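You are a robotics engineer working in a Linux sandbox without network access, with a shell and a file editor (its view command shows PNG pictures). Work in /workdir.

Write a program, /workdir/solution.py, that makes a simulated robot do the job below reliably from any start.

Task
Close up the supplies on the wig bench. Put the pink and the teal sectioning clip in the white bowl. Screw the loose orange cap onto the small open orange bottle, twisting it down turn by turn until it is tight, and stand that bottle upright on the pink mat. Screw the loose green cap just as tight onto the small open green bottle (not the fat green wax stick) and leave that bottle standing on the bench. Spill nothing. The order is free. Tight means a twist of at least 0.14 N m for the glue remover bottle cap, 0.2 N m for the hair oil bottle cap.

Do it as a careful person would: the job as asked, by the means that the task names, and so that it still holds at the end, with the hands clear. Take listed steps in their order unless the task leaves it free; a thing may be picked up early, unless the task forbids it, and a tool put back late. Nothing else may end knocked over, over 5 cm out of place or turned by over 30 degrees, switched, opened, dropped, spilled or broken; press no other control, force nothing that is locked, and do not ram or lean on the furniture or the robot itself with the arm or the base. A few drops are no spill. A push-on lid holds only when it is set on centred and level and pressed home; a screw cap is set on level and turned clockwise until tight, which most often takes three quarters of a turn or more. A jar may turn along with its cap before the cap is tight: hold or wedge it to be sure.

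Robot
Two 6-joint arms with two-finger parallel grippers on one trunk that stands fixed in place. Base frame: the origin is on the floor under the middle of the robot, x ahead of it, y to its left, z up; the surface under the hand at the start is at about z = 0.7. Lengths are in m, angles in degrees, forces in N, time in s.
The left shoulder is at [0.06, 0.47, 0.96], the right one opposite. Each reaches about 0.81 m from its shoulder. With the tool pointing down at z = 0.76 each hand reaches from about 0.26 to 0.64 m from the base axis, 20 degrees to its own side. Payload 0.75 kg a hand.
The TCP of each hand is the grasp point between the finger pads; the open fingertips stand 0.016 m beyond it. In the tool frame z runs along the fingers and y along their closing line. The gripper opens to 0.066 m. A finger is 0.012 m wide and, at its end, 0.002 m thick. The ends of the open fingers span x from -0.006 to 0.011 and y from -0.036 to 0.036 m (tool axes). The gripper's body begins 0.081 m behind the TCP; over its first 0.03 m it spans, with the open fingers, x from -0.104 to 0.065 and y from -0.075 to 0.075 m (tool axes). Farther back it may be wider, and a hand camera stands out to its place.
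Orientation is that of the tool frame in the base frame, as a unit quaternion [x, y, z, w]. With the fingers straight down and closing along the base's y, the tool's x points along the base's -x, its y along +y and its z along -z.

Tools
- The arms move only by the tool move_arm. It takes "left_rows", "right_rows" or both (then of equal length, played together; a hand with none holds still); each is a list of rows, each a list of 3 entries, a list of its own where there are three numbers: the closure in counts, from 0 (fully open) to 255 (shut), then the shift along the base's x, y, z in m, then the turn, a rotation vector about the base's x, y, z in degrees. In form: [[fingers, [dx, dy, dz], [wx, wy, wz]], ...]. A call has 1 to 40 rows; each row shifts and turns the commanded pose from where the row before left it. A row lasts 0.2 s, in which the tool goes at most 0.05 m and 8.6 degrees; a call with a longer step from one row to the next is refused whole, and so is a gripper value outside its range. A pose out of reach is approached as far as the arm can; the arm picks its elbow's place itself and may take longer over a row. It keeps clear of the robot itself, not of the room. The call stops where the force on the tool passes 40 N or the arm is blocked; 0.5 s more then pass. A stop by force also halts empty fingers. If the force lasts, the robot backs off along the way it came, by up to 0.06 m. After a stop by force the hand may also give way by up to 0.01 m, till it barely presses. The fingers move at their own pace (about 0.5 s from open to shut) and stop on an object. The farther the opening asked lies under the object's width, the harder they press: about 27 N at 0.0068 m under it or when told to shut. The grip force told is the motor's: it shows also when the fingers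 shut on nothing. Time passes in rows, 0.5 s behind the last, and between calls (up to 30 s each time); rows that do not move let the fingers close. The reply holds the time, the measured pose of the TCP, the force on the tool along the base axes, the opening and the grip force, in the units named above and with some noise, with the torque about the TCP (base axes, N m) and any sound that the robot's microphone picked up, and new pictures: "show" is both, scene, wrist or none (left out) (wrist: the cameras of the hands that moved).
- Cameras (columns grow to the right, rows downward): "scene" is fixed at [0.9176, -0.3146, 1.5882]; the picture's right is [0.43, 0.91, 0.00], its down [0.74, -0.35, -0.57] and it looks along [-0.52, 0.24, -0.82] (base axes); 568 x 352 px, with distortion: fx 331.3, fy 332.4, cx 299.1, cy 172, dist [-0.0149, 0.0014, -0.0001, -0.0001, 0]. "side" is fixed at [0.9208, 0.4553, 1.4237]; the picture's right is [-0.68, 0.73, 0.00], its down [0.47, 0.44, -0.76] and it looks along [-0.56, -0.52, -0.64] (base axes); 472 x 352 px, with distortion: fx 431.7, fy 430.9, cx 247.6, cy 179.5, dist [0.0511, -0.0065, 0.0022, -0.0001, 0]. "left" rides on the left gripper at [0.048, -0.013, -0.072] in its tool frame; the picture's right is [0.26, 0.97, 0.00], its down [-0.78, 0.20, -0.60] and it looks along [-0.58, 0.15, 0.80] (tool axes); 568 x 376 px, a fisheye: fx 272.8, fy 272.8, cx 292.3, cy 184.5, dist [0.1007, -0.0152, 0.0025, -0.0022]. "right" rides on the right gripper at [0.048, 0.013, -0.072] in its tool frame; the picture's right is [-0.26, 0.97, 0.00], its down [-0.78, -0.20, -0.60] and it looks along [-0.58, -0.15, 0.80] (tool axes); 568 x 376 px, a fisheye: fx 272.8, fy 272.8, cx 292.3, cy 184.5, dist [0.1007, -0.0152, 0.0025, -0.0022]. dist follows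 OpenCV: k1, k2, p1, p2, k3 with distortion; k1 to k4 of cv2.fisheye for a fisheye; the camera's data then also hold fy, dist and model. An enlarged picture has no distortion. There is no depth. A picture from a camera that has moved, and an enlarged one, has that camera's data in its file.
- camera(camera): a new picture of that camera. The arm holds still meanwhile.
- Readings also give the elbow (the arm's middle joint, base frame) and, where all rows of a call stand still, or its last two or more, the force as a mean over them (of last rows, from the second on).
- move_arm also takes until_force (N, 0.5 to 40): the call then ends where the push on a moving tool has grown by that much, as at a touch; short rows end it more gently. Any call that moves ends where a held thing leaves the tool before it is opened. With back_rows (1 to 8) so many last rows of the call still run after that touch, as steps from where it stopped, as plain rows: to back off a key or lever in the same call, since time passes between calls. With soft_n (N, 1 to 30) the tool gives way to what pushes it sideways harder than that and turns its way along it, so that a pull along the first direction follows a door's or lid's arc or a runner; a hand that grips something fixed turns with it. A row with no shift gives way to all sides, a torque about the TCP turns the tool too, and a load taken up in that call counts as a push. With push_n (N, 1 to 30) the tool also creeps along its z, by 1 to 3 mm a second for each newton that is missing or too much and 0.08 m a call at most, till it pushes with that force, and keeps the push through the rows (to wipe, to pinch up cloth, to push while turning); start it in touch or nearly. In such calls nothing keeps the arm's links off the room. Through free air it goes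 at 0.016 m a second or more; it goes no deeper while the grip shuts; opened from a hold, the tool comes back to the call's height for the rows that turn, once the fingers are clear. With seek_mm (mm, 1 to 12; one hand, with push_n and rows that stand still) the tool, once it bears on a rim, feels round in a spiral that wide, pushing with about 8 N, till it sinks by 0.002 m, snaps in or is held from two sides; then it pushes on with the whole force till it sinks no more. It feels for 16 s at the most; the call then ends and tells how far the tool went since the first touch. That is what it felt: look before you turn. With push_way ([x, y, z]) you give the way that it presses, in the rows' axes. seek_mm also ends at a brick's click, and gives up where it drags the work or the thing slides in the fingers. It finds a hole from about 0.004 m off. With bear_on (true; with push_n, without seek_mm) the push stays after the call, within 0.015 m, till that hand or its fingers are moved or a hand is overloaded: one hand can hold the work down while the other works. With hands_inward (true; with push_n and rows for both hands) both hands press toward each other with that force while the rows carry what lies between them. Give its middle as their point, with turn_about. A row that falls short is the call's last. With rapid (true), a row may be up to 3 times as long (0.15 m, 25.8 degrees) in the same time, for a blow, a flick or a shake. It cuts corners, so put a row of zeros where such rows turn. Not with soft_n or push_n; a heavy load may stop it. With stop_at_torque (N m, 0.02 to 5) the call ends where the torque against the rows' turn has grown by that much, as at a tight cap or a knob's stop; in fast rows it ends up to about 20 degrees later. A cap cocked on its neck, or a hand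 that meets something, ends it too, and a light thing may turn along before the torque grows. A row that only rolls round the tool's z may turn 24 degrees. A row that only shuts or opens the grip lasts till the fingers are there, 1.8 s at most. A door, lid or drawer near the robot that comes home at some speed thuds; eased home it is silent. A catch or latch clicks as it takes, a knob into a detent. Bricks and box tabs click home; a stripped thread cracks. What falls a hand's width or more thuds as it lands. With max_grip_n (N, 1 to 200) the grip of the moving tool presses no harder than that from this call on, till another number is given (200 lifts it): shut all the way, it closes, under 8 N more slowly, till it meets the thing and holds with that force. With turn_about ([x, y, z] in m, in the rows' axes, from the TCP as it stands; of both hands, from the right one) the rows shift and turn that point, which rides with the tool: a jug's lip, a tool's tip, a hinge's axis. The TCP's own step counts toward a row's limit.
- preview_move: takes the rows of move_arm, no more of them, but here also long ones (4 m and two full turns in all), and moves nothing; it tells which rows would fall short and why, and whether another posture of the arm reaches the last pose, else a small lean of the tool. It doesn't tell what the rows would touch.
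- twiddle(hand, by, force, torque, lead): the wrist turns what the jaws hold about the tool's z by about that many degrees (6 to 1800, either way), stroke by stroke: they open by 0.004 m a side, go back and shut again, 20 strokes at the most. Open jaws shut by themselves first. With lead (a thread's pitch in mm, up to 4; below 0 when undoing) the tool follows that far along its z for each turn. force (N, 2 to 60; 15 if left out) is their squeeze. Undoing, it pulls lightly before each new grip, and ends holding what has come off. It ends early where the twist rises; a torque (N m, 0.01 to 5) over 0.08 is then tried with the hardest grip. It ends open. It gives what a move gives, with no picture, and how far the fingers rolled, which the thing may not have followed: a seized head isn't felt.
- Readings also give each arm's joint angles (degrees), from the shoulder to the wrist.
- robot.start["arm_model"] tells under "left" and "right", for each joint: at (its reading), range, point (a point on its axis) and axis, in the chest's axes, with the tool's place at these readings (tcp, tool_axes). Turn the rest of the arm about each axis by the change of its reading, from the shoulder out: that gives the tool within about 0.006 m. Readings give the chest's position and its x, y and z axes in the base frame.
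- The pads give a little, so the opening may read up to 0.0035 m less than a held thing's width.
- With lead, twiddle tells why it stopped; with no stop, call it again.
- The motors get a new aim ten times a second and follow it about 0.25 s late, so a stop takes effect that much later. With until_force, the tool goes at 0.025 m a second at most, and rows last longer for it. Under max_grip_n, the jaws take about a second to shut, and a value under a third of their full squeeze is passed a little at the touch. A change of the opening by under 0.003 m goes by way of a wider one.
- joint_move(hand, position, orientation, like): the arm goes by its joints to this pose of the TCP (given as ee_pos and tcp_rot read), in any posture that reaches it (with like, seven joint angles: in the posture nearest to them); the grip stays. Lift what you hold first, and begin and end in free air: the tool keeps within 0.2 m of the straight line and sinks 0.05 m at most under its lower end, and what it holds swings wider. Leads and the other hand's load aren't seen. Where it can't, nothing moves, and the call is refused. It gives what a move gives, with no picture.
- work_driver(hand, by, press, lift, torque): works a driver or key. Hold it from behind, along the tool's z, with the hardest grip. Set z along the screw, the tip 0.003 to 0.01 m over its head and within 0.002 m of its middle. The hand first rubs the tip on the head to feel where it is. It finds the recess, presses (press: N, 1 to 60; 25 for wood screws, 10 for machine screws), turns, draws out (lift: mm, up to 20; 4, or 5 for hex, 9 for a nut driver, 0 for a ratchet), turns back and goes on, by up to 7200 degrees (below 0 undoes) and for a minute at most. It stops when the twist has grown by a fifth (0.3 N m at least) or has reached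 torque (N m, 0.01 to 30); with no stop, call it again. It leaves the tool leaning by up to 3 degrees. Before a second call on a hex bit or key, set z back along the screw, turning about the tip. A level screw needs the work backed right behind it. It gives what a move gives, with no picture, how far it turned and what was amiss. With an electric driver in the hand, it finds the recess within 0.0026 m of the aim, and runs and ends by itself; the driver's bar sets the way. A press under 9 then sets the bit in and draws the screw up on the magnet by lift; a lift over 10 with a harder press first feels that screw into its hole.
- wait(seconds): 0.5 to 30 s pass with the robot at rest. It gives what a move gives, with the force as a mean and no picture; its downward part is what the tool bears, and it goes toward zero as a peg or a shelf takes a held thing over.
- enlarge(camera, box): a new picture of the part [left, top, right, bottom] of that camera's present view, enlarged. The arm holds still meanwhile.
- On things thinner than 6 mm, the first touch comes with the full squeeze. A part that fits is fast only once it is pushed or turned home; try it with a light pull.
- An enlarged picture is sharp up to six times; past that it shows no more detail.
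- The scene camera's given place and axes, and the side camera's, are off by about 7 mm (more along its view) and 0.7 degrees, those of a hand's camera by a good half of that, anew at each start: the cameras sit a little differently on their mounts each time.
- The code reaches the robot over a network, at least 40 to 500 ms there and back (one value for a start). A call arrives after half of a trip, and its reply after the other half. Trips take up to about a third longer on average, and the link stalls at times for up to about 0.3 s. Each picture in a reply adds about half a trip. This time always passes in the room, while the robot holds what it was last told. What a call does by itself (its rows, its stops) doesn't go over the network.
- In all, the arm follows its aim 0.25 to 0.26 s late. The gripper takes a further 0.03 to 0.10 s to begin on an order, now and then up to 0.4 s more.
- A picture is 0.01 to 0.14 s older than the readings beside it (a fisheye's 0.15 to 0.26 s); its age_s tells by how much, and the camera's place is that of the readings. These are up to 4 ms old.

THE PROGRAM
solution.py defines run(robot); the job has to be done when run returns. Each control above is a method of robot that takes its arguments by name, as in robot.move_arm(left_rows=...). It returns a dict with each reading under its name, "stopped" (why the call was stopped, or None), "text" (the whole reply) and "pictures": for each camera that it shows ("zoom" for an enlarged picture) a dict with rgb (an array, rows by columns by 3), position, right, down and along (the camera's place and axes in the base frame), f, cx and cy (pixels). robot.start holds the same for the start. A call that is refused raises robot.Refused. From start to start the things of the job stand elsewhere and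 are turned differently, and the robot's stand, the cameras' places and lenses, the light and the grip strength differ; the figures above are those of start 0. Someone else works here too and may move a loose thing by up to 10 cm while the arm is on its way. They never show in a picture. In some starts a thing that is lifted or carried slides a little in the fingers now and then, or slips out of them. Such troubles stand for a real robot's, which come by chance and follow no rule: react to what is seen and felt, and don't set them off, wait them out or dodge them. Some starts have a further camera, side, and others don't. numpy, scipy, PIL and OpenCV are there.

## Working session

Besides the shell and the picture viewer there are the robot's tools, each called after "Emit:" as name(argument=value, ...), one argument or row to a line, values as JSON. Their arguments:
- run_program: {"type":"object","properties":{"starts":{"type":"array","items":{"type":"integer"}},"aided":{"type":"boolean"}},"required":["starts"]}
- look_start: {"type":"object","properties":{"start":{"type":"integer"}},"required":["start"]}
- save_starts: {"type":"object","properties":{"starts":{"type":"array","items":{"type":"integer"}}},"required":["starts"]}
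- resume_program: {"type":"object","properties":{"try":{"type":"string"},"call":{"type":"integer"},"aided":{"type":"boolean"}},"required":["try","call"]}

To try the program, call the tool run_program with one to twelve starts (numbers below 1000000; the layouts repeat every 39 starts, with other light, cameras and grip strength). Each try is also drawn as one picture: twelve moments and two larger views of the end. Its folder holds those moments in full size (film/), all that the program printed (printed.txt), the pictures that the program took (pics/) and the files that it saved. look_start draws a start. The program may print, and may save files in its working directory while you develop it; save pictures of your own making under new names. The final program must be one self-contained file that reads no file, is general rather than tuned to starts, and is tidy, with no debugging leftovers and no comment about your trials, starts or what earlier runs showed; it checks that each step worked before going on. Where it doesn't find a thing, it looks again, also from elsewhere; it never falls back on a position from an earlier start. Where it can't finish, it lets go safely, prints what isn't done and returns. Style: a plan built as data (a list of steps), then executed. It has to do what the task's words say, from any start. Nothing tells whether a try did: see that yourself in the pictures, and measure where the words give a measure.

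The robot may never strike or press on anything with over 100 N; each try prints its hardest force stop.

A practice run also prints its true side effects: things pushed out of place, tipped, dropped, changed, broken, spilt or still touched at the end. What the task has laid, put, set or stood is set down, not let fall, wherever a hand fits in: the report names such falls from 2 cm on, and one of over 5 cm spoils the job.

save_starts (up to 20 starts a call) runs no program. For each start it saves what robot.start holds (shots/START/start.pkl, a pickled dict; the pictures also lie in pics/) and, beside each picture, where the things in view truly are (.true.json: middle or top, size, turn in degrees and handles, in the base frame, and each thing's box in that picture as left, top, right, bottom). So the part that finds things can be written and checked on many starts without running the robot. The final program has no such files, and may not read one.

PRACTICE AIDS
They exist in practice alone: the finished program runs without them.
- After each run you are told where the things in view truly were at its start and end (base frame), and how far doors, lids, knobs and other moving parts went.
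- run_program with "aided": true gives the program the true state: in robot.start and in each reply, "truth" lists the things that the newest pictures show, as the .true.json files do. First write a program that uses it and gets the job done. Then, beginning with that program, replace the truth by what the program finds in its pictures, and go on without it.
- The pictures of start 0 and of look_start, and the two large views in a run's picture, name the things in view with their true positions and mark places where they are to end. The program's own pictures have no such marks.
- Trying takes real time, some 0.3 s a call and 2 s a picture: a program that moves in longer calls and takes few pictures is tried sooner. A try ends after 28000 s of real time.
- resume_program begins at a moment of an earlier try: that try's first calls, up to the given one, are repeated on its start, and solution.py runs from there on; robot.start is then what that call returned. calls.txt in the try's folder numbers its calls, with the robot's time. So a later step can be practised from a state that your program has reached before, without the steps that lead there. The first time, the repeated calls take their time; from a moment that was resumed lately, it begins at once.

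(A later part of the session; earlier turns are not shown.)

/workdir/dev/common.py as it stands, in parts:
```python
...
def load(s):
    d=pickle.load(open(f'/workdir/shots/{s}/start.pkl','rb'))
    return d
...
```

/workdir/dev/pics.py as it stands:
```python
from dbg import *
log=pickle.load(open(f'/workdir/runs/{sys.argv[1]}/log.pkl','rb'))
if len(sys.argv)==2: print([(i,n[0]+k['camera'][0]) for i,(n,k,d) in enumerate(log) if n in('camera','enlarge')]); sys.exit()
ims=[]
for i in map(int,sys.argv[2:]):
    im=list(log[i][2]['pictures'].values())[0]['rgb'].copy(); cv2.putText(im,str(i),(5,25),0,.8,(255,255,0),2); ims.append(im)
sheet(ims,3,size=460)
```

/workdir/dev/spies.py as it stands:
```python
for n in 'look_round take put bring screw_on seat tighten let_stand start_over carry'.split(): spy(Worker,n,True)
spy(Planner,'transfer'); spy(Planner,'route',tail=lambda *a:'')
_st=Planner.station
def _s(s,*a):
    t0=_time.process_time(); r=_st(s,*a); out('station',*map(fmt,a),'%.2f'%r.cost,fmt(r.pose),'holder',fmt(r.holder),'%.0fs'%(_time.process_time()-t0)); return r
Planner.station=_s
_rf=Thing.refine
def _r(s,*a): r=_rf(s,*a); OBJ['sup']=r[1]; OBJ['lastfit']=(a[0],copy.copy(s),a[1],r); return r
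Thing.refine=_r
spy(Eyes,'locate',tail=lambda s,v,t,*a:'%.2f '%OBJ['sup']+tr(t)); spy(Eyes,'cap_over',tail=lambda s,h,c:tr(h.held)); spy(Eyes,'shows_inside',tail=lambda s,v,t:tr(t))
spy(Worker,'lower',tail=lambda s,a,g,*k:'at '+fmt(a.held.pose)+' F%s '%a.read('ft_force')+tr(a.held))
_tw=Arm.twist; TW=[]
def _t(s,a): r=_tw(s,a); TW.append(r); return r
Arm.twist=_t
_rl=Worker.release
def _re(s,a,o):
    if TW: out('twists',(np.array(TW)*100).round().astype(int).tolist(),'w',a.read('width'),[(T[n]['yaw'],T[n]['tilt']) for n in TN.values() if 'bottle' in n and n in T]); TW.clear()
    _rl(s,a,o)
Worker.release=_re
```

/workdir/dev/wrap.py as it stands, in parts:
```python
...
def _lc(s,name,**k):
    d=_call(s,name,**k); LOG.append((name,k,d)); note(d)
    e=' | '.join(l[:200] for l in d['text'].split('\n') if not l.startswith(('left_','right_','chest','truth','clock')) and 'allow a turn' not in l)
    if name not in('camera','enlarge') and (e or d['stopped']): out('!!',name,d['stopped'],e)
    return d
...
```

```bash
cd /workdir; cat dev/replay.py; wc -l runs/017_start1/trace.txt; grep -nE "XX|!!" runs/017_start1/trace.txt | cut -c1-220 | head -70
```

```text
import sys,glob,pickle,types,os
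os.environ['OMP_NUM_THREADS']='1'
src=''.join(open(f).read() for f in sorted(glob.glob('/workdir/src/*.py')))+open('/workdir/dev/wrap.py').read()
open('/workdir/dev/solw.py','w').write(src); sys.path.insert(0,'/workdir/dev')
import solw
from solw import *
class End(BaseException): pass
def logof(run): return pickle.load(open(glob.glob(f'/workdir/runs/{run}/log.pkl')[-1],'rb'))
class Fake:
    class Refused(Exception): pass
    def __init__(s,log,upto): s.log=log; s.i=0; s.start=log[0][2]; s.upto=upto
    def __getattr__(s,name):
        def f(**k):
            s.i+=1
            if s.i>=len(s.log) or s.i>s.upto: raise End
            n,kk,d=s.log[s.i]
            if n!=name or kk.get('camera')!=k.get('camera'): print('diverged at',s.i,n,name); raise End
            return d
        return f
def replay(run,upto=10**9):
    OBJ['keep']=1
    try: solw.run(Fake(logof(run),upto),'/tmp/trace.txt')
    except End: pass
    return OBJ
def sheet(ims,n=3,name='a',size=None):
    if size: ims=[cv2.resize(i,None,fx=size/max(i.shape[:2]),fy=size/max(i.shape[:2]),interpolation=cv2.INTER_AREA) for i in ims]
    H=max(i.shape[0] for i in ims);W=max(i.shape[1] for i in ims)
    ims=[np.pad(i,((0,H-i.shape[0]),(0,W-i.shape[1]),(0,0))) for i in ims]
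    while len(ims)%n: ims.append(ims[0]*0)
    cv2.imwrite(f'/workdir/view/{name}.png',np.vstack([np.hstack(ims[i:i+n]) for i in range(0,len(ims),n)])[:,:,::-1])
def label(im,t): im=im.copy(); cv2.putText(im,str(t),(5,22),0,.7,(255,255,0),2); return im
def draw(v,outline,colour,pose,im=None,col=(0,0,255)):
    im=v.rgb.copy() if im is None else im
    for pts,*_ in outline(colour,pose.inverse()(v.pose.p)):
        for u in v.project(pose(pts)): cv2.circle(im,tuple(np.round(u).astype(int)),1,col,-1)
    return im
def mapim(e):
    b=e.bench; im=np.zeros(b.heights.shape+(3,),np.uint8); im[b.top>0]=70; im[b.bare()>.026]=(0,120,0); im[b.covered()]=(200,200,0); im[b.mat()>0]=(255,100,200)
    for p in b.tall_points():
        c=np.round(b.cells(p)).astype(int); im[c[1],c[0]]=(min(255,80+(p[2]-.7)*1400),0,0)
    im=cv2.resize(im,None,fx=2,fy=2,interpolation=0)
    for t in e.known(): cv2.polylines(im,[cv2.convexHull((b.cells(t.points())*2+1).astype(np.int32))],True,{'white':(255,255,255),'orange':(255,150,0),'green':(0,255,0),'teal':(0,255,255),'pink':(255,0,255)}[t.colour])
    return im[:,20:480]
FITS={}
_fit=Thing.fit
def _f(s,v,p,*a,**k): r=_fit(s,v,p,*a,**k); FITS[len(LOG)-1]=(v,copy.copy(s),p,r); return r
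Thing.fit=_f
_lo=Eyes.locate
def _l(s,*a): r=_lo(s,*a); FITS[len(LOG)-1]=OBJ['lastfit']; return r
Eyes.locate=_l
def fitim(i):
    if i not in FITS:
        v=VIEWS[i]; im=v.rgb.copy()
    else: v,t,p,(P,s)=FITS[i]; im=draw(v,t.shape.outline,t.colour,P)
    im[cv2.Canny((v.free*255).astype(np.uint8),50,100)>0]=(255,0,0)
    return label(im,'%d %.2f'%(i,s) if i in FITS else i)
if __name__=='__main__':
    I=list(map(int,sys.argv[2:])); O=replay(sys.argv[1],max(map(abs,I)))
    sheet([fitim(i) if i>0 else mapim(O['Eyes']) for i in I],3,size=460)
1593 runs/017_start1/trace.txt
76:87    !! move_arm stopped in row 6 (right hand): the force on the tool passed its limit at 45 N (the readings are from after the stop); the commanded pose is now the measured one stops so far: 1, the hardest at 45 N |
77:87    XX settle (0.2802 -0.2153 0.7174 y14 l0) the right arm stopped: stopped in row 6 (right hand): the force on the tool passed its limit at 45 N (the readings are from after the stop); the commanded pose is now the
80:88   !! move_arm None stops so far: 1, the hardest at 45 N
82:89   !! move_arm None stops so far: 1, the hardest at 45 N
83:90   !! move_arm None stops so far: 1, the hardest at 45 N
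84:91   !! move_arm None stops so far: 1, the hardest at 45 N
87:92    !! joint_move None stops so far: 1, the hardest at 45 N
88:93    !! move_arm None stops so far: 1, the hardest at 45 N
89:94    !! move_arm None stops so far: 1, the hardest at 45 N
91:95    !! joint_move None stops so far: 1, the hardest at 45 N
92:96    !! move_arm None stops so far: 1, the hardest at 45 N
104:104    !! joint_move None stops so far: 1, the hardest at 45 N
105:105    !! move_arm None stops so far: 1, the hardest at 45 N
107:106    !! joint_move None stops so far: 1, the hardest at 45 N
108:107    !! move_arm None stops so far: 1, the hardest at 45 N
118:113    !! joint_move None stops so far: 1, the hardest at 45 N
119:114    !! joint_move None stops so far: 1, the hardest at 45 N
120:115    !! move_arm None stops so far: 1, the hardest at 45 N
123:118    !! move_arm None stops so far: 1, the hardest at 45 N
125:119    !! move_arm None stops so far: 1, the hardest at 45 N
126:120    !! move_arm None stops so far: 1, the hardest at 45 N
130:123    !! move_arm stopped in row 6 (right hand): the force on the tool passed its limit at 40 N (the readings are from after the stop); the commanded pose is now the measured one stops so far: 2, the hardest at 45 N
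131:123    XX settle (0.2804 -0.2148 0.7174 y14 l0) the right arm stopped: stopped in row 6 (right hand): the force on the tool passed its limit at 40 N (the readings are from after the stop); the commanded pose is now t
134:124   !! move_arm None stops so far: 2, the hardest at 45 N
136:125   !! move_arm None stops so far: 2, the hardest at 45 N
137:126   !! move_arm None stops so far: 2, the hardest at 45 N
138:127   !! move_arm None stops so far: 2, the hardest at 45 N
141:128    !! joint_move None stops so far: 2, the hardest at 45 N
142:129    !! move_arm None stops so far: 2, the hardest at 45 N
143:130    !! move_arm None stops so far: 2, the hardest at 45 N
145:131    !! joint_move None stops so far: 2, the hardest at 45 N
146:132    !! move_arm None stops so far: 2, the hardest at 45 N
158:140    !! joint_move None stops so far: 2, the hardest at 45 N
159:141    !! move_arm None stops so far: 2, the hardest at 45 N
161:142    !! joint_move None stops so far: 2, the hardest at 45 N
162:143    !! move_arm None stops so far: 2, the hardest at 45 N
172:149    !! joint_move None stops so far: 2, the hardest at 45 N
173:150    !! joint_move None stops so far: 2, the hardest at 45 N
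174:151    !! move_arm None stops so far: 2, the hardest at 45 N
177:154    !! move_arm None stops so far: 2, the hardest at 45 N
179:155    !! move_arm None stops so far: 2, the hardest at 45 N
180:156    !! move_arm None stops so far: 2, the hardest at 45 N
184:159    !! move_arm stopped in row 6 (right hand): the force on the tool passed its limit at 58 N (the readings are from after the stop); the commanded pose is now the measured one stops so far: 3, the hardest at 58 N
185:159    XX settle (0.2802 -0.2154 0.7174 y14 l0) the right arm stopped: stopped in row 6 (right hand): the force on the tool passed its limit at 58 N (the readings are from after the stop); the commanded pose is now t
188:160   !! move_arm None stops so far: 3, the hardest at 58 N
190:161   !! move_arm None stops so far: 3, the hardest at 58 N
191:162   !! move_arm None stops so far: 3, the hardest at 58 N
192:163   !! move_arm None stops so far: 3, the hardest at 58 N
195:164    !! joint_move None stops so far: 3, the hardest at 58 N
196:165    !! move_arm None stops so far: 3, the hardest at 58 N
197:166    !! move_arm None stops so far: 3, the hardest at 58 N
199:167    !! joint_move None stops so far: 3, the hardest at 58 N
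200:168    !! move_arm None stops so far: 3, the hardest at 58 N
212:176    !! joint_move None stops so far: 3, the hardest at 58 N
213:177    !! move_arm None stops so far: 3, the hardest at 58 N
215:178    !! joint_move None stops so far: 3, the hardest at 58 N
216:179    !! move_arm None stops so far: 3, the hardest at 58 N
226:185    !! joint_move None stops so far: 3, the hardest at 58 N
227:186    !! joint_move None stops so far: 3, the hardest at 58 N
228:187    !! move_arm None stops so far: 3, the hardest at 58 N
231:190    !! move_arm None stops so far: 3, the hardest at 58 N
233:191    !! move_arm None stops so far: 3, the hardest at 58 N
234:192    !! move_arm None stops so far: 3, the hardest at 58 N
238:195    !! move_arm stopped in row 6 (right hand): the force on the tool passed its limit at 53 N (the readings are from after the stop); the commanded pose is now the measured one stops so far: 4, the hardest at 58 N
239:195    XX settle (0.2804 -0.2143 0.7174 y14 l0) the right arm stopped: stopped in row 6 (right hand): the force on the tool passed its limit at 53 N (the readings are from after the stop); the commanded pose is now t
242:196   !! move_arm None stops so far: 4, the hardest at 58 N
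244:197   !! move_arm None stops so far: 4, the hardest at 58 N
245:198   !! move_arm None stops so far: 4, the hardest at 58 N
246:199   !! move_arm None stops so far: 4, the hardest at 58 N
249:200    !! joint_move None stops so far: 4, the hardest at 58 N
```

```bash
cd /workdir; sed -i "s/'truth','clock')) and/'truth','clock','stops so far')) and/" dev/wrap.py; cat > dev/t.sh <<'E'
#!/bin/bash
# t.sh RUN from to
awk -v a=${2:-0} -v b=${3:-99999} '$1>=a && $1<=b' /workdir/runs/$1*/trace.txt | grep -v "None stops so far" | sed 's/(the readings.*//' | cut -c1-190
E
chmod +x dev/t.sh; dev/t.sh 017 20 90
```

```text
21    grip 0.066 -> None right w0.0659 f0.1 
24    view scene -> _  
25    view left -> _ 0.67 [ 2.3 16.7  6.4] [-1.1 -0.6  1.9] 
26    view right -> _ 0.61 [4.1 9.5 4.8] [ 4.4 -0.2 -4.9] 
27    inspect right white bowl (0.2617 -0.0799 0.7000 y0 t0) -> [(0.2610 -0.0805 0.7000 y0 t0) 0.875] true [0.256, -0.091, 0.729] y-90.0 t0 
28    inspect left orange bottle (0.4988 0.2355 0.7000 y-0 t0) -> [(0.4984 0.2358 0.7000 y-0 t0) 0.975] true [0.488, 0.221, 0.746] y-58.0 t0 
28    candidates [_ _ _] <41364> -> []  
29    inspect left orange cap (0.6023 0.1931 0.7000 y0 t0) -> [(0.6015 0.1937 0.7000 y0 t0) 1] true [0.59, 0.18, 0.708] y-90.0 t0 
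29    candidates [_ _ _] <37898> -> [[0.471 (0.5940 0.1140 0.7000 y0 t0)]]  
30    inspect right teal clip (0.3042 -0.2044 0.7000 y13 t0) -> [(0.3035 -0.2040 0.7000 y14 t0) 0.954] true [0.299, -0.214, 0.712] yNone tNone 
31    inspect left pink clip (0.3147 0.2894 0.7000 y122 t0) -> [(0.3144 0.2899 0.7000 y122 t0) 1] true [0.306, 0.273, 0.712] yNone tNone 
31    grip 0.066 -> None left w0.0659 f0.0 
33    grip 0.066 -> None right w0.0659 f0.2 
36    view scene -> _  
37    view left -> _ 0.75 [-6.8 11.1  6.5] [-1.1 -0.5  2. ] 3s
38    view right -> _ 0.63 [4.7 6.9 4.8] [ 4.2 -0.3 -4.7] 2s
39    inspect left green bottle (0.5216 0.0787 0.7000 y-0 t0) -> [(0.5228 0.0800 0.7000 y-0 t0) 0.98] true [0.513, 0.068, 0.746] y-57.0 t0 
40    inspect left green cap (0.5901 0.1113 0.7000 y0 t0) -> [(0.5908 0.1120 0.7000 y0 t0) 1] true [0.58, 0.1, 0.708] y-90.0 t0 
40  > bring pink clip [36] white bowl
40   transfer pink clip [36] [left right] [] -> [left (0.3144 0.2899 0.7000 y122 t0) (-0.0150 0.0000 0.0180 y-180 l0)]  
40   > take left pink clip (-0.0150 0.0000 0.0180 y-180 l0)
40    grip 0.066 -> None left w0.0659 f0.1 
44    view left -> _ 0.72 [-1.9 14.3  4.4] [-1.2 -0.8  2.7] 
45    inspect left pink clip (0.3144 0.2899 0.7000 y122 t0) -> [(0.3154 0.2872 0.7000 y122 t0) 1] true [0.306, 0.273, 0.712] yNone tNone 
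46    grip 0.036 -> None left w0.036 f0.0 
48    settle (0.3233 0.2745 0.7530 y-58 l-0) 0.003 -> None left e[-0.4 -0.  -0.6] 0.3 
49    view left -> _ 0.78 [-2.2 15.1  2.7] [-0.8 -1.   2.9] 
50    inspect left pink clip (0.3154 0.2872 0.7000 y122 t0) -> [(0.3151 0.2878 0.7000 y122 t0) 1] true [0.306, 0.273, 0.712] yNone tNone 
56    settle (0.3230 0.2750 0.7180 y-58 l-0) -> None left e[-0.6 -0.2  0.7] 0.4 
57    view left -> _ 0.75 [-2.2 15.2  2.3] [-0.7 -0.8  2.9] 
58    inspect left pink clip (0.3151 0.2878 0.7000 y122 t0) -> [(0.3146 0.2883 0.7000 y122 t0) 1] true [0.306, 0.273, 0.712] yNone tNone 
59    grip 0 -> None left w0.014 f25.9 
59   > put left [36] white bowl
59    > carry left [36] 0.07 []
59     route left (0.2752 -0.0979 0.8295 y-80 l29) -> [(0.3222 0.2750 0.7333 y-58 l-0) (0.2987 0.0885 0.7739 y-75 l14) (0.2752 -0.0979 0.8295 y-80 l29) (0.2752 -0.0979 0.8295 y-80 l29)]  
64    view left -> _ 0.37 [-8.4  7.2  8.6] [-2.5 -0.4  2.4] 
65    inspect left white bowl (0.2610 -0.0805 0.7000 y0 t0) -> [(0.2620 -0.0811 0.7000 y0 t0) 0.834] true [0.256, -0.091, 0.729] y-90.0 t0 
67    settle (0.2763 -0.0985 0.7675 y-80 l29) 0.002 0.04 -> None left e[0.9 1.1 0.1] 0.3 
69    lower left (0.2754 -0.0939 0.7360 y100 t29) -> None at (0.2765 -0.0958 0.7344 y100 t29) F[-6.2 16.2  6.1] true [0.271, -0.102, 0.742] yNone tNone 
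71    grip 0.036 -> None left w0.036 f0.0 
75   grip 0.066 -> None left w0.0659 f0.0 
76   view left -> _ 0.59 [-9.7  8.8  7.1] [-2.3 -0.7  2.4] 
76   shows_inside pink clip -> True true [0.268, -0.097, 0.74] yNone tNone 
76  > bring teal clip [[0 (0.2538 -0.0978 0.7360 y100 t29)] [0 (0.2486 -0.0682 0.7360 y-80 t29)]] white bowl
76   transfer teal clip [[0 (0.2538 -0.0978 0.7360 y100 t29)] [0 (0.2486 -0.0682 0.7360 y-80 t29)]] [left right] [pink clip] -> [right (0.3035 -0.2040 0.7000 y14 t0) (-0.0250 -0.0034 0.0174 
76   > take right teal clip (-0.0250 -0.0034 0.0174 y0 l0)
76    grip 0.066 -> None right w0.0659 f0.1 
80    view right -> _ 0.64 [10.1  2.2  7.3] [ 3.8 -0.5 -7.1] 
81    inspect right teal clip (0.3035 -0.2040 0.7000 y14 t0) -> [(0.3044 -0.2035 0.7000 y14 t0) 0.923] true [0.299, -0.214, 0.712] yNone tNone 
82    grip 0.036 -> None right w0.036 f0.0 
84    settle (0.2839 -0.2246 0.7503 y14 l0) 0.003 -> None right e[ 2.   1.4 -0.1] 0.6 
85    view right -> _ 0.36 [ 8.7 -6.   5.8] [ 3.3  0.  -7.9] 
86    inspect right teal clip (0.3044 -0.2035 0.7000 y14 t0) -> [(0.3036 -0.2058 0.7000 y14 t0) 0.88] true [0.299, -0.214, 0.712] yNone tNone 
87    !! move_arm stopped in row 6 (right hand): the force on the tool passed its limit at 45 N 
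87    XX settle (0.2802 -0.2153 0.7174 y14 l0) the right arm stopped: stopped in row 6 (right hand): the force on the tool passed its limit at 45 N 
87  > start_over
87   grip 0.066 -> None left w0.0659 f0.0 
88   grip 0.0596 -> None right w0.0572 f0.1 
```

View /workdir/runs/017_start1/film.png

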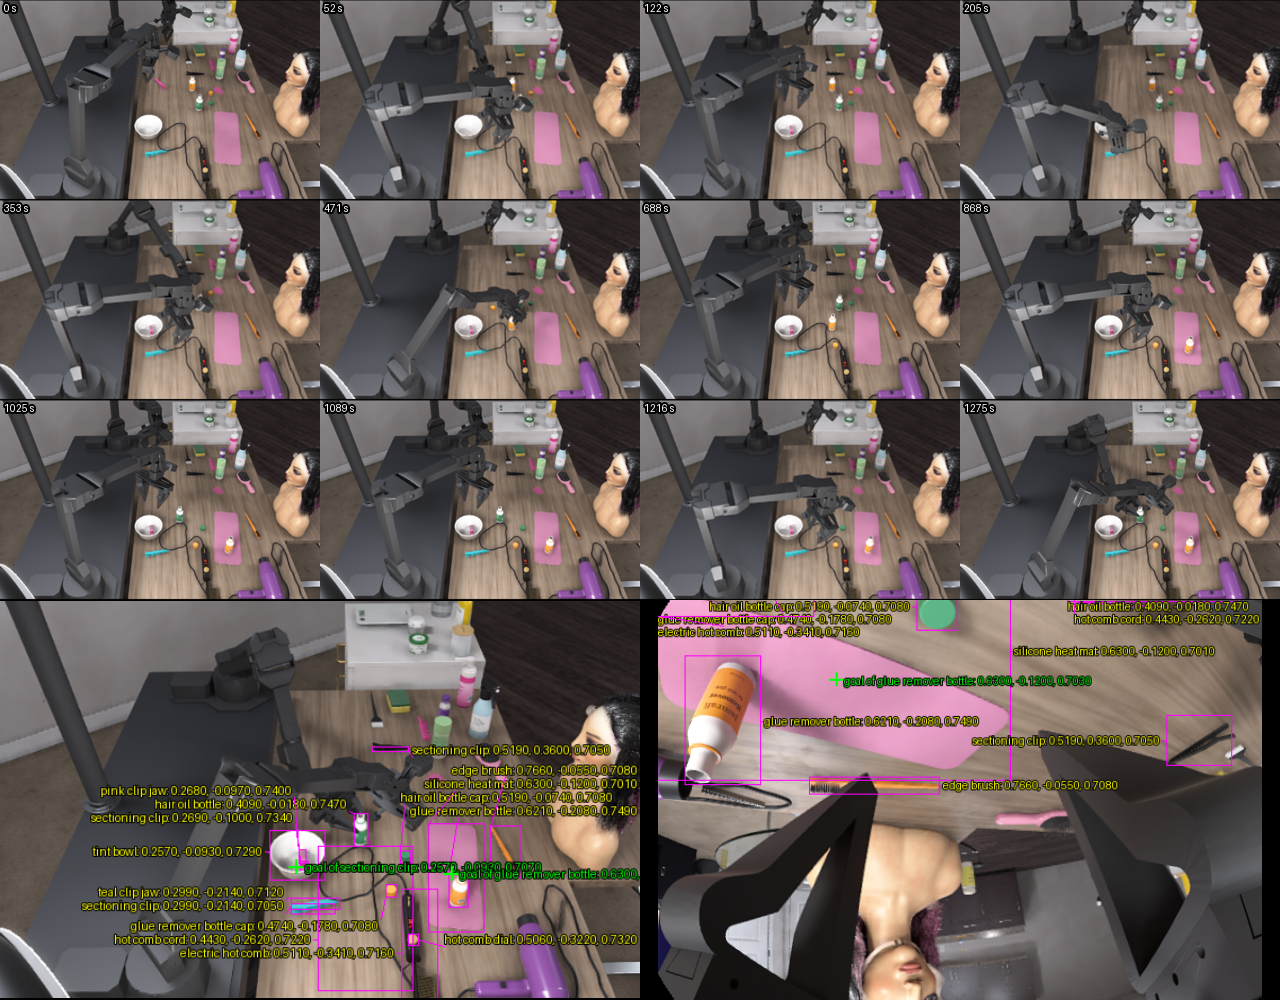

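```bash
cd /workdir; cat > dev/rd.py <<'E'
import sys,pickle,glob,numpy as np
np.set_printoptions(precision=4,suppress=True,linewidth=200)
L=pickle.load(open(glob.glob(f'/workdir/runs/{sys.argv[1]}*/log.pkl')[-1],'rb'))
side=sys.argv[2]
for r in sys.argv[3:]:
    a,_,b=r.partition('-')
    for i in range(int(a),int(b or a)+1):
        n,k,d=L[i]
        if side+'_ee_pos' not in d or n in('camera','enlarge'): continue
        rows=k.get(side+'_rows')
        s='' if not rows else '%dr %s %s'%(len(rows),(np.sum([r[1] for r in rows],0)*1e3).round(1),np.sum([r[2] for r in rows],0).round(1))
        print(i,n[:5],d['clock'],s,'p',d[side+'_ee_pos'],'F',d[side+'_ft_force'],'M',d[side+'_moment'],'q',d[side+'_joint angles'],'w',d[side+'_width'],'STOP' if d['stopped'] else '')
E
python dev/rd.py 017 right 78-91 120-124; python dev/pics.py 017_start1 80 85 86
```

```text
78 joint 82.6  p [0.2939, -0.2726, 0.8557] F [2.7, 0.3, 7.9] M [-0.16, 0.27, 0.14] q [30.3, 2.4, 0.0, 131.9, 22.5, 43.5, -5.2] w 0.0659 
79 move_ 83.3 1r [4.4 0.8 7.4] [ 0.4 -1.1  0. ] p [0.2935, -0.2731, 0.8551] F [-1.6, -1.1, -4.8] M [0.15, -0.29, -0.16] q [30.3, 2.4, 0.0, 132.1, 22.5, 43.5, -5.1] w 0.0659 
82 move_ 86.2 1r [0. 0. 0.] [0. 0. 0.] p [0.2941, -0.2729, 0.8553] F [-0.3, 1.4, -3.9] M [0.01, -0.31, 0.03] q [30.1, 2.4, 0.0, 132.0, 22.7, 43.5, -5.6] w 0.036 
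83 move_ 89.0 11r [ -13.3   41.9 -117.1] [0.4 0.4 2.3] p [0.2804, -0.2326, 0.7428] F [-6.5, -6.4, 8.5] M [-0.04, 0.3, 0.18] q [37.8, 24.3, 0.0, 132.1, 42.6, 22.8, -23.5] w 0.036 
84 move_ 89.8 1r [1.2 0.  5.6] [ 0.5 -0.6  0. ] p [0.2807, -0.2321, 0.7429] F [-0.2, 1.5, -2.0] M [-0.02, -0.04, 0.06] q [37.8, 24.3, 0.0, 132.1, 42.8, 22.8, -23.8] w 0.036 
87 move_ 92.6 6r [-11.7  14.9 -37.1] [0.3 1.1 0.8] p [0.2727, -0.2191, 0.7195] F [-1.9, 0.1, 1.1] M [-0.02, -0.04, -0.11] q [40.1, 29.3, 0.0, 131.0, 52.8, 20.1, -31.5] w 0.0396 STOP
88 move_ 93.6 1r [0. 0. 0.] [0. 0. 0.] p [0.2713, -0.2149, 0.7226] F [-3.8, 5.4, 6.7] M [-0.18, -0.03, -0.11] q [40.8, 28.8, 0.0, 130.9, 53.1, 20.4, -31.3] w 0.0572 
89 move_ 95.2 5r [ 6.6 -3.9 48.8] [ 1.7 -1.6  0. ] p [0.279, -0.2233, 0.7616] F [7.7, 8.6, -11.7] M [0.02, -0.33, -0.18] q [38.7, 20.7, 0.0, 132.7, 43.4, 24.0, -23.2] w 0.0598 
90 move_ 97.0 6r [  7.8 -37.6  95.1] [-1.2  0.6 -0.1] p [0.2842, -0.2612, 0.8546] F [-0.3, 0.5, -12.0] M [0.17, -0.28, -0.14] q [32.2, 2.4, 0.0, 132.5, 24.9, 42.9, -7.9] w 0.0598 
91 move_ 98.0 1r [-2.4 -0.8 -4.8] [-0.5  0.6  0.2] p [0.2843, -0.2614, 0.8548] F [-3.7, -0.9, -4.6] M [-0.01, -0.31, -0.04] q [32.1, 2.4, 0.0, 132.5, 24.9, 43.1, -8.1] w 0.0598 
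120 move_ 131.0 1r [ 1.1 -0.4  5.7] [ 0.3 -0.4 -0.1] p [0.2804, -0.2335, 0.7428] F [3.3, 2.1, -4.4] M [-0.04, -0.32, 0.01] q [37.7, 24.3, 0.0, 132.1, 42.3, 23.0, -23.0] w 0.0356 
123 move_ 133.9 6r [-10.7  15.3 -37.1] [0.6 0.5 1.1] p [0.2729, -0.2207, 0.7192] F [-1.6, 0.0, 1.0] M [-0.06, -0.23, -0.22] q [39.9, 29.3, 0.0, 131.2, 53.6, 19.9, -33.2] w 0.0349 STOP
124 move_ 134.9 1r [0. 0. 0.] [0. 0. 0.] p [0.2714, -0.2166, 0.7219] F [-0.5, 6.1, 2.4] M [0.02, 0.5, 0.05] q [40.3, 28.9, 0.0, 131.1, 53.5, 20.5, -32.8] w 0.0533 
```

View /workdir/view/a.png

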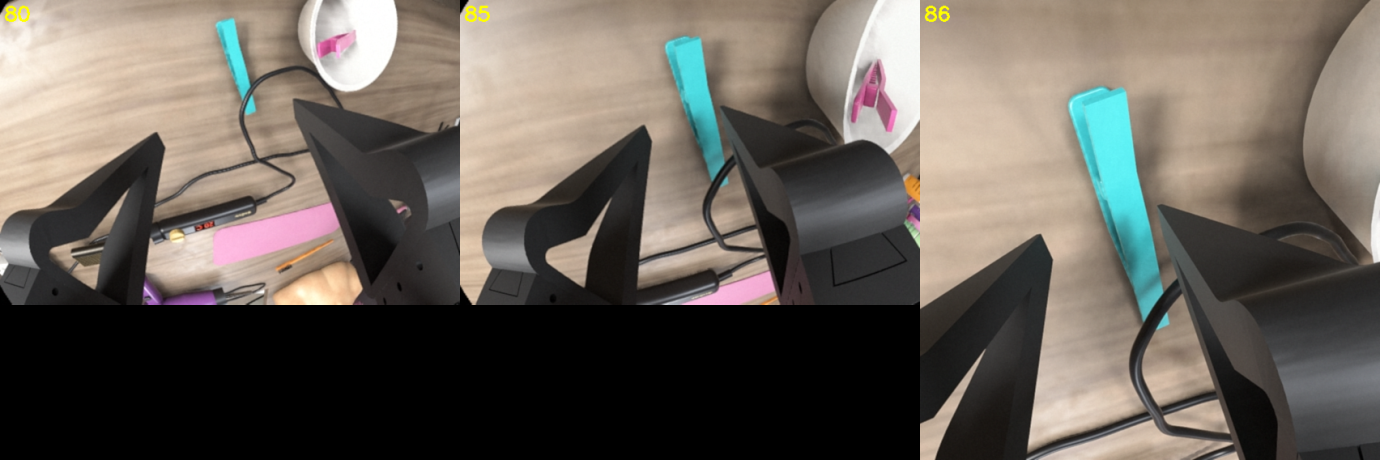

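```bash
cd /workdir; python - <<'E'
import pickle
L=pickle.load(open('runs/017_start1/log.pkl','rb'))
print(L[87][2]['text'])
for t in L[85][2]['truth']: print({k:v for k,v in t.items() if k in('name','centre','size','top')})
E
```

```text
clock: 92.6
left_ee_pos: [0.374, 0.3469, 1.0136]
left_tcp_rot: [0.189, 0.977, 0.038, -0.086]
left_ft_force: [-0.4, -0.3, -0.8]
left_moment: [0.13, 0.09, 0.03]
left_width: 0.0659
left_gripper_force: 0.0
left_joint angles: [22.7, 3.4, 0.0, 95.4, -2.3, 91.7, 0.9]
left_elbow: [0.1308, 0.4401, 1.2561]
right_ee_pos: [0.2727, -0.2191, 0.7195]
right_tcp_rot: [-0.186, 0.971, 0.151, -0.015]
right_ft_force: [-1.9, 0.1, 1.1]
right_moment: [-0.02, -0.04, -0.11]
right_width: 0.0396
right_gripper_force: 0.0
right_joint angles: [40.1, 29.3, 0.0, 131.0, 52.8, 20.1, -31.5]
right_elbow: [0.212, -0.3419, 1.1929]
right joints allow a turn about the tool's z of: [170.0, -130.0]
chest position: [0.0001, 0.0002, 0.96]
chest axes: [[1.0, 0.0001, 0.0], [-0.0001, 1.0, -0.0001], [0.0, 0.0001, 1.0]]
stops so far: 1, the hardest at 45 N
stopped in row 6 (right hand): the force on the tool passed its limit at 45 N (the readings are from after the stop); the commanded pose is now the measured one
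{'name': 'sectioning clip', 'centre': [0.269, -0.1, 0.734], 'size': [0.11, 0.015, 0.01]}
{'name': 'tint bowl', 'centre': [0.257, -0.093, 0.729], 'size': [0.132, 0.129, 0.057]}
{'name': 'sectioning clip', 'centre': [0.299, -0.214, 0.705], 'size': [0.11, 0.015, 0.01]}
{'name': 'glue remover bottle', 'centre': [0.488, 0.221, 0.746], 'size': [0.034, 0.034, 0.093]}
{'name': 'heat mat', 'top': [0.63, -0.12, 0.703], 'size': [0.31, 0.116]}
{'name': 'hair oil bottle', 'centre': [0.513, 0.068, 0.746], 'size': [0.034, 0.034, 0.093]}
{'name': 'teal clip jaw', 'centre': [0.299, -0.214, 0.712]}
{'name': 'pink clip jaw', 'centre': [0.268, -0.097, 0.74]}
{'name': 'hot comb cord', 'centre': [0.437, -0.262, 0.721]}
{'name': 'hot comb dial', 'centre': [0.501, -0.325, 0.732]}
{'name': 'electric hot comb', 'centre': [0.507, -0.343, 0.717], 'size': [0.287, 0.06, 0.037]}
{'name': 'black clip jaw', 'centre': [0.518, 0.36, 0.712]}
{'name': 'sectioning clip', 'centre': [0.519, 0.36, 0.705], 'size': [0.11, 0.015, 0.01]}
{'name': 'wax stick cap', 'centre': [0.66, 0.33, 0.806], 'size': [0.049, 0.049, 0.034]}
{'name': 'silicone heat mat', 'centre': [0.63, -0.12, 0.701], 'size': [0.32, 0.12, 0.003]}
{'name': 'tint brush', 'centre': [0.483, 0.575, 0.703], 'size': [0.21, 0.038, 0.006]}
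```

```bash
cd /workdir; dev/t.sh 017 | grep -E "XX|station|> (bring|screw|seat|tighten|put)|!!" | cut -c1-170 | tail -n +14
```

```text
195    XX settle (0.2804 -0.2143 0.7174 y14 l0) the right arm stopped: stopped in row 6 (right hand): the force on the tool passed its limit at 53 N 
220  > bring teal clip [[0 (0.2539 -0.0996 0.7360 y100 t29)] [0 (0.2486 -0.0701 0.7360 y-80 t29)]] white bowl
231    !! move_arm stopped in row 6 (right hand): the force on the tool passed its limit at 54 N 
231    XX settle (0.2804 -0.2145 0.7174 y14 l0) the right arm stopped: stopped in row 6 (right hand): the force on the tool passed its limit at 54 N 
256  > bring teal clip [[0 (0.2539 -0.0996 0.7360 y100 t29)] [0 (0.2487 -0.0700 0.7360 y-80 t29)]] white bowl
267    !! move_arm stopped in row 6 (right hand): the force on the tool passed its limit at 49 N 
267    XX settle (0.2803 -0.2150 0.7174 y14 l0) the right arm stopped: stopped in row 6 (right hand): the force on the tool passed its limit at 49 N 
292  > screw_on orange cap orange bottle 0.14
292   station orange bottle orange cap 4.92 (0.4003 0.0022 0.7000 y-54 t0) holder left 5s
292   station orange bottle orange cap green bottle 4.92 (0.4003 0.0022 0.7000 y-54 t0) holder left 5s
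292   > bring orange bottle [[0 (0.4003 0.0022 0.7000 y-54 t0)]]
307    > put left [[0 (0.4003 0.0022 0.7000 y-54 t0)]] None
325   > bring orange cap [265]
341    > put left [34] None
359    XX bring orange cap [265] neither hand can take the orange cap to its place
379  > screw_on orange cap orange bottle 0.14
379   station orange bottle orange cap 5.36 (0.4722 -0.0577 0.7000 y-42 t0) holder left 5s
379   station orange bottle orange cap green bottle 5.36 (0.4722 -0.0577 0.7000 y-42 t0) holder left 5s
379   > bring orange bottle [[0 (0.4722 -0.0577 0.7000 y-42 t0)]]
396    > put right [[0 (0.4722 -0.0577 0.7000 y-42 t0)]] None
414   > bring orange cap [255]
429    > put right [255] None
462   > seat right left orange cap
489    XX cap_over left orange cap the orange cap does not show over its bottle
489   > put right [1559]
504    !! move_arm stopped in row 3 (right hand): the force on the tool passed its limit at 40 N 
504    XX lower right (0.4722 -0.1538 0.7000 y-23 t0) the right arm stopped: stopped in row 3 (right hand): the force on the tool passed its limit at 40 N 
504   > put right [1559]
506     XX carry right [1559] 0.015 [] the right hand met something
506   > put right [1559]
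508     XX carry right [1559] 0.015 [] the right hand met something
508  > screw_on orange cap orange bottle 0.14
508   station orange bottle orange cap inf None holder None 6s
508   station orange bottle orange cap green bottle inf None holder None 6s
508   XX screw_on orange cap orange bottle 0.14 there is no place where both hands reach the orange bottle
508   > put right [1559]
510     XX carry right [1559] 0.015 [] the right hand met something
510   > put right [1559]
512     XX carry right [1559] 0.015 [] the right hand met something
512   > put right [1559]
514     XX carry right [1559] 0.015 [] the right hand met something
514  > screw_on orange cap orange bottle 0.14
514   station orange bottle orange cap inf None holder None 6s
514   station orange bottle orange cap green bottle inf None holder None 5s
514   XX screw_on orange cap orange bottle 0.14 there is no place where both hands reach the orange bottle
514   > put right [1559]
516     XX carry right [1559] 0.015 [] the right hand met something
516   > put right [1559]
518     XX carry right [1559] 0.015 [] the right hand met something
518   > put right [1559]
520     XX carry right [1559] 0.015 [] the right hand met something
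520  > screw_on orange cap orange bottle 0.14
520   station orange bottle orange cap inf None holder None 7s
520   station orange bottle orange cap green bottle inf None holder None 6s
520   XX screw_on orange cap orange bottle 0.14 there is no place where both hands reach the orange bottle
520   > put right [1559]
522     XX carry right [1559] 0.015 [] the right hand met something
522   > put right [1559]
569  > screw_on orange cap orange bottle 0.14
569   station orange bottle orange cap 3.84 (0.4747 -0.0556 0.7000 y-52 t0) holder left 0s
569   station orange bottle orange cap green bottle 3.84 (0.4747 -0.0556 0.7000 y-52 t0) holder left 0s
583   > seat right left orange cap
600     !! move_arm stopped in row 3 (right hand): the force on the tool passed its limit at 40 N 
600     XX settle (0.4788 -0.1648 0.7190 y-24 l-0) the right arm stopped: stopped in row 3 (right hand): the force on the tool passed its limit at 40 N 
630  > bring orange bottle [134]
645   > put right [134] None
663  > screw_on green cap green bottle 0.2
663   station green bottle green cap 4.71 (0.4122 0.0022 0.7000 y-53 t0) holder left 6s
663   > bring green bottle [[0 (0.4122 0.0022 0.7000 y-53 t0)]]
678    > put left [[0 (0.4122 0.0022 0.7000 y-53 t0)]] None
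698   > bring green cap [247]
711     XX take left green cap (-0.0013 0.0000 0.0194 y0 l24) the green cap does not show where it was
736  > screw_on green cap green bottle 0.2
736   station green bottle green cap 3.41 (0.4150 -0.0008 0.7000 y-43 t0) holder left 0s
736   > bring green cap [248]
753    > put left [39] None
788    > put right [248] None
821   > seat right left green cap
832     XX take right green cap (-0.0013 0.0000 0.0194 y0 l24) the green cap does not show where it was
862  > screw_on green cap green bottle 0.2
862   station green bottle green cap 3.40 (0.4151 -0.0022 0.7000 y-43 t0) holder left 0s
876   > seat right left green cap
887     XX take right green cap (-0.0013 0.0000 0.0194 y0 l24) the green cap does not show where it was
917  > screw_on green cap green bottle 0.2
917   station green bottle green cap 3.39 (0.4156 -0.0035 0.7000 y-43 t0) holder left 0s
931   > seat right left green cap
942     XX take right green cap (-0.0013 0.0000 0.0194 y0 l24) the green cap does not show where it was
972  > screw_on green cap green bottle 0.2
972   station green bottle green cap 3.38 (0.4155 -0.0048 0.7000 y-43 t0) holder left 0s
986   > seat right left green cap
1006     XX take right green cap (-0.0013 0.0000 0.0194 y0 l24) the green cap does not show where it was
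1036  > screw_on green cap green bottle 0.2
1036   station green bottle green cap 3.38 (0.4166 -0.0057 0.7000 y-43 t0) holder left 0s
1054   > seat right left green cap
1066     !! move_arm stopped in row 7 (right hand): the force on the tool passed its limit at 40 N 
1066     XX settle (0.5170 -0.0688 0.7194 y41 l24) the right arm stopped: stopped in row 7 (right hand): the force on the tool passed its limit at 40 N 
```

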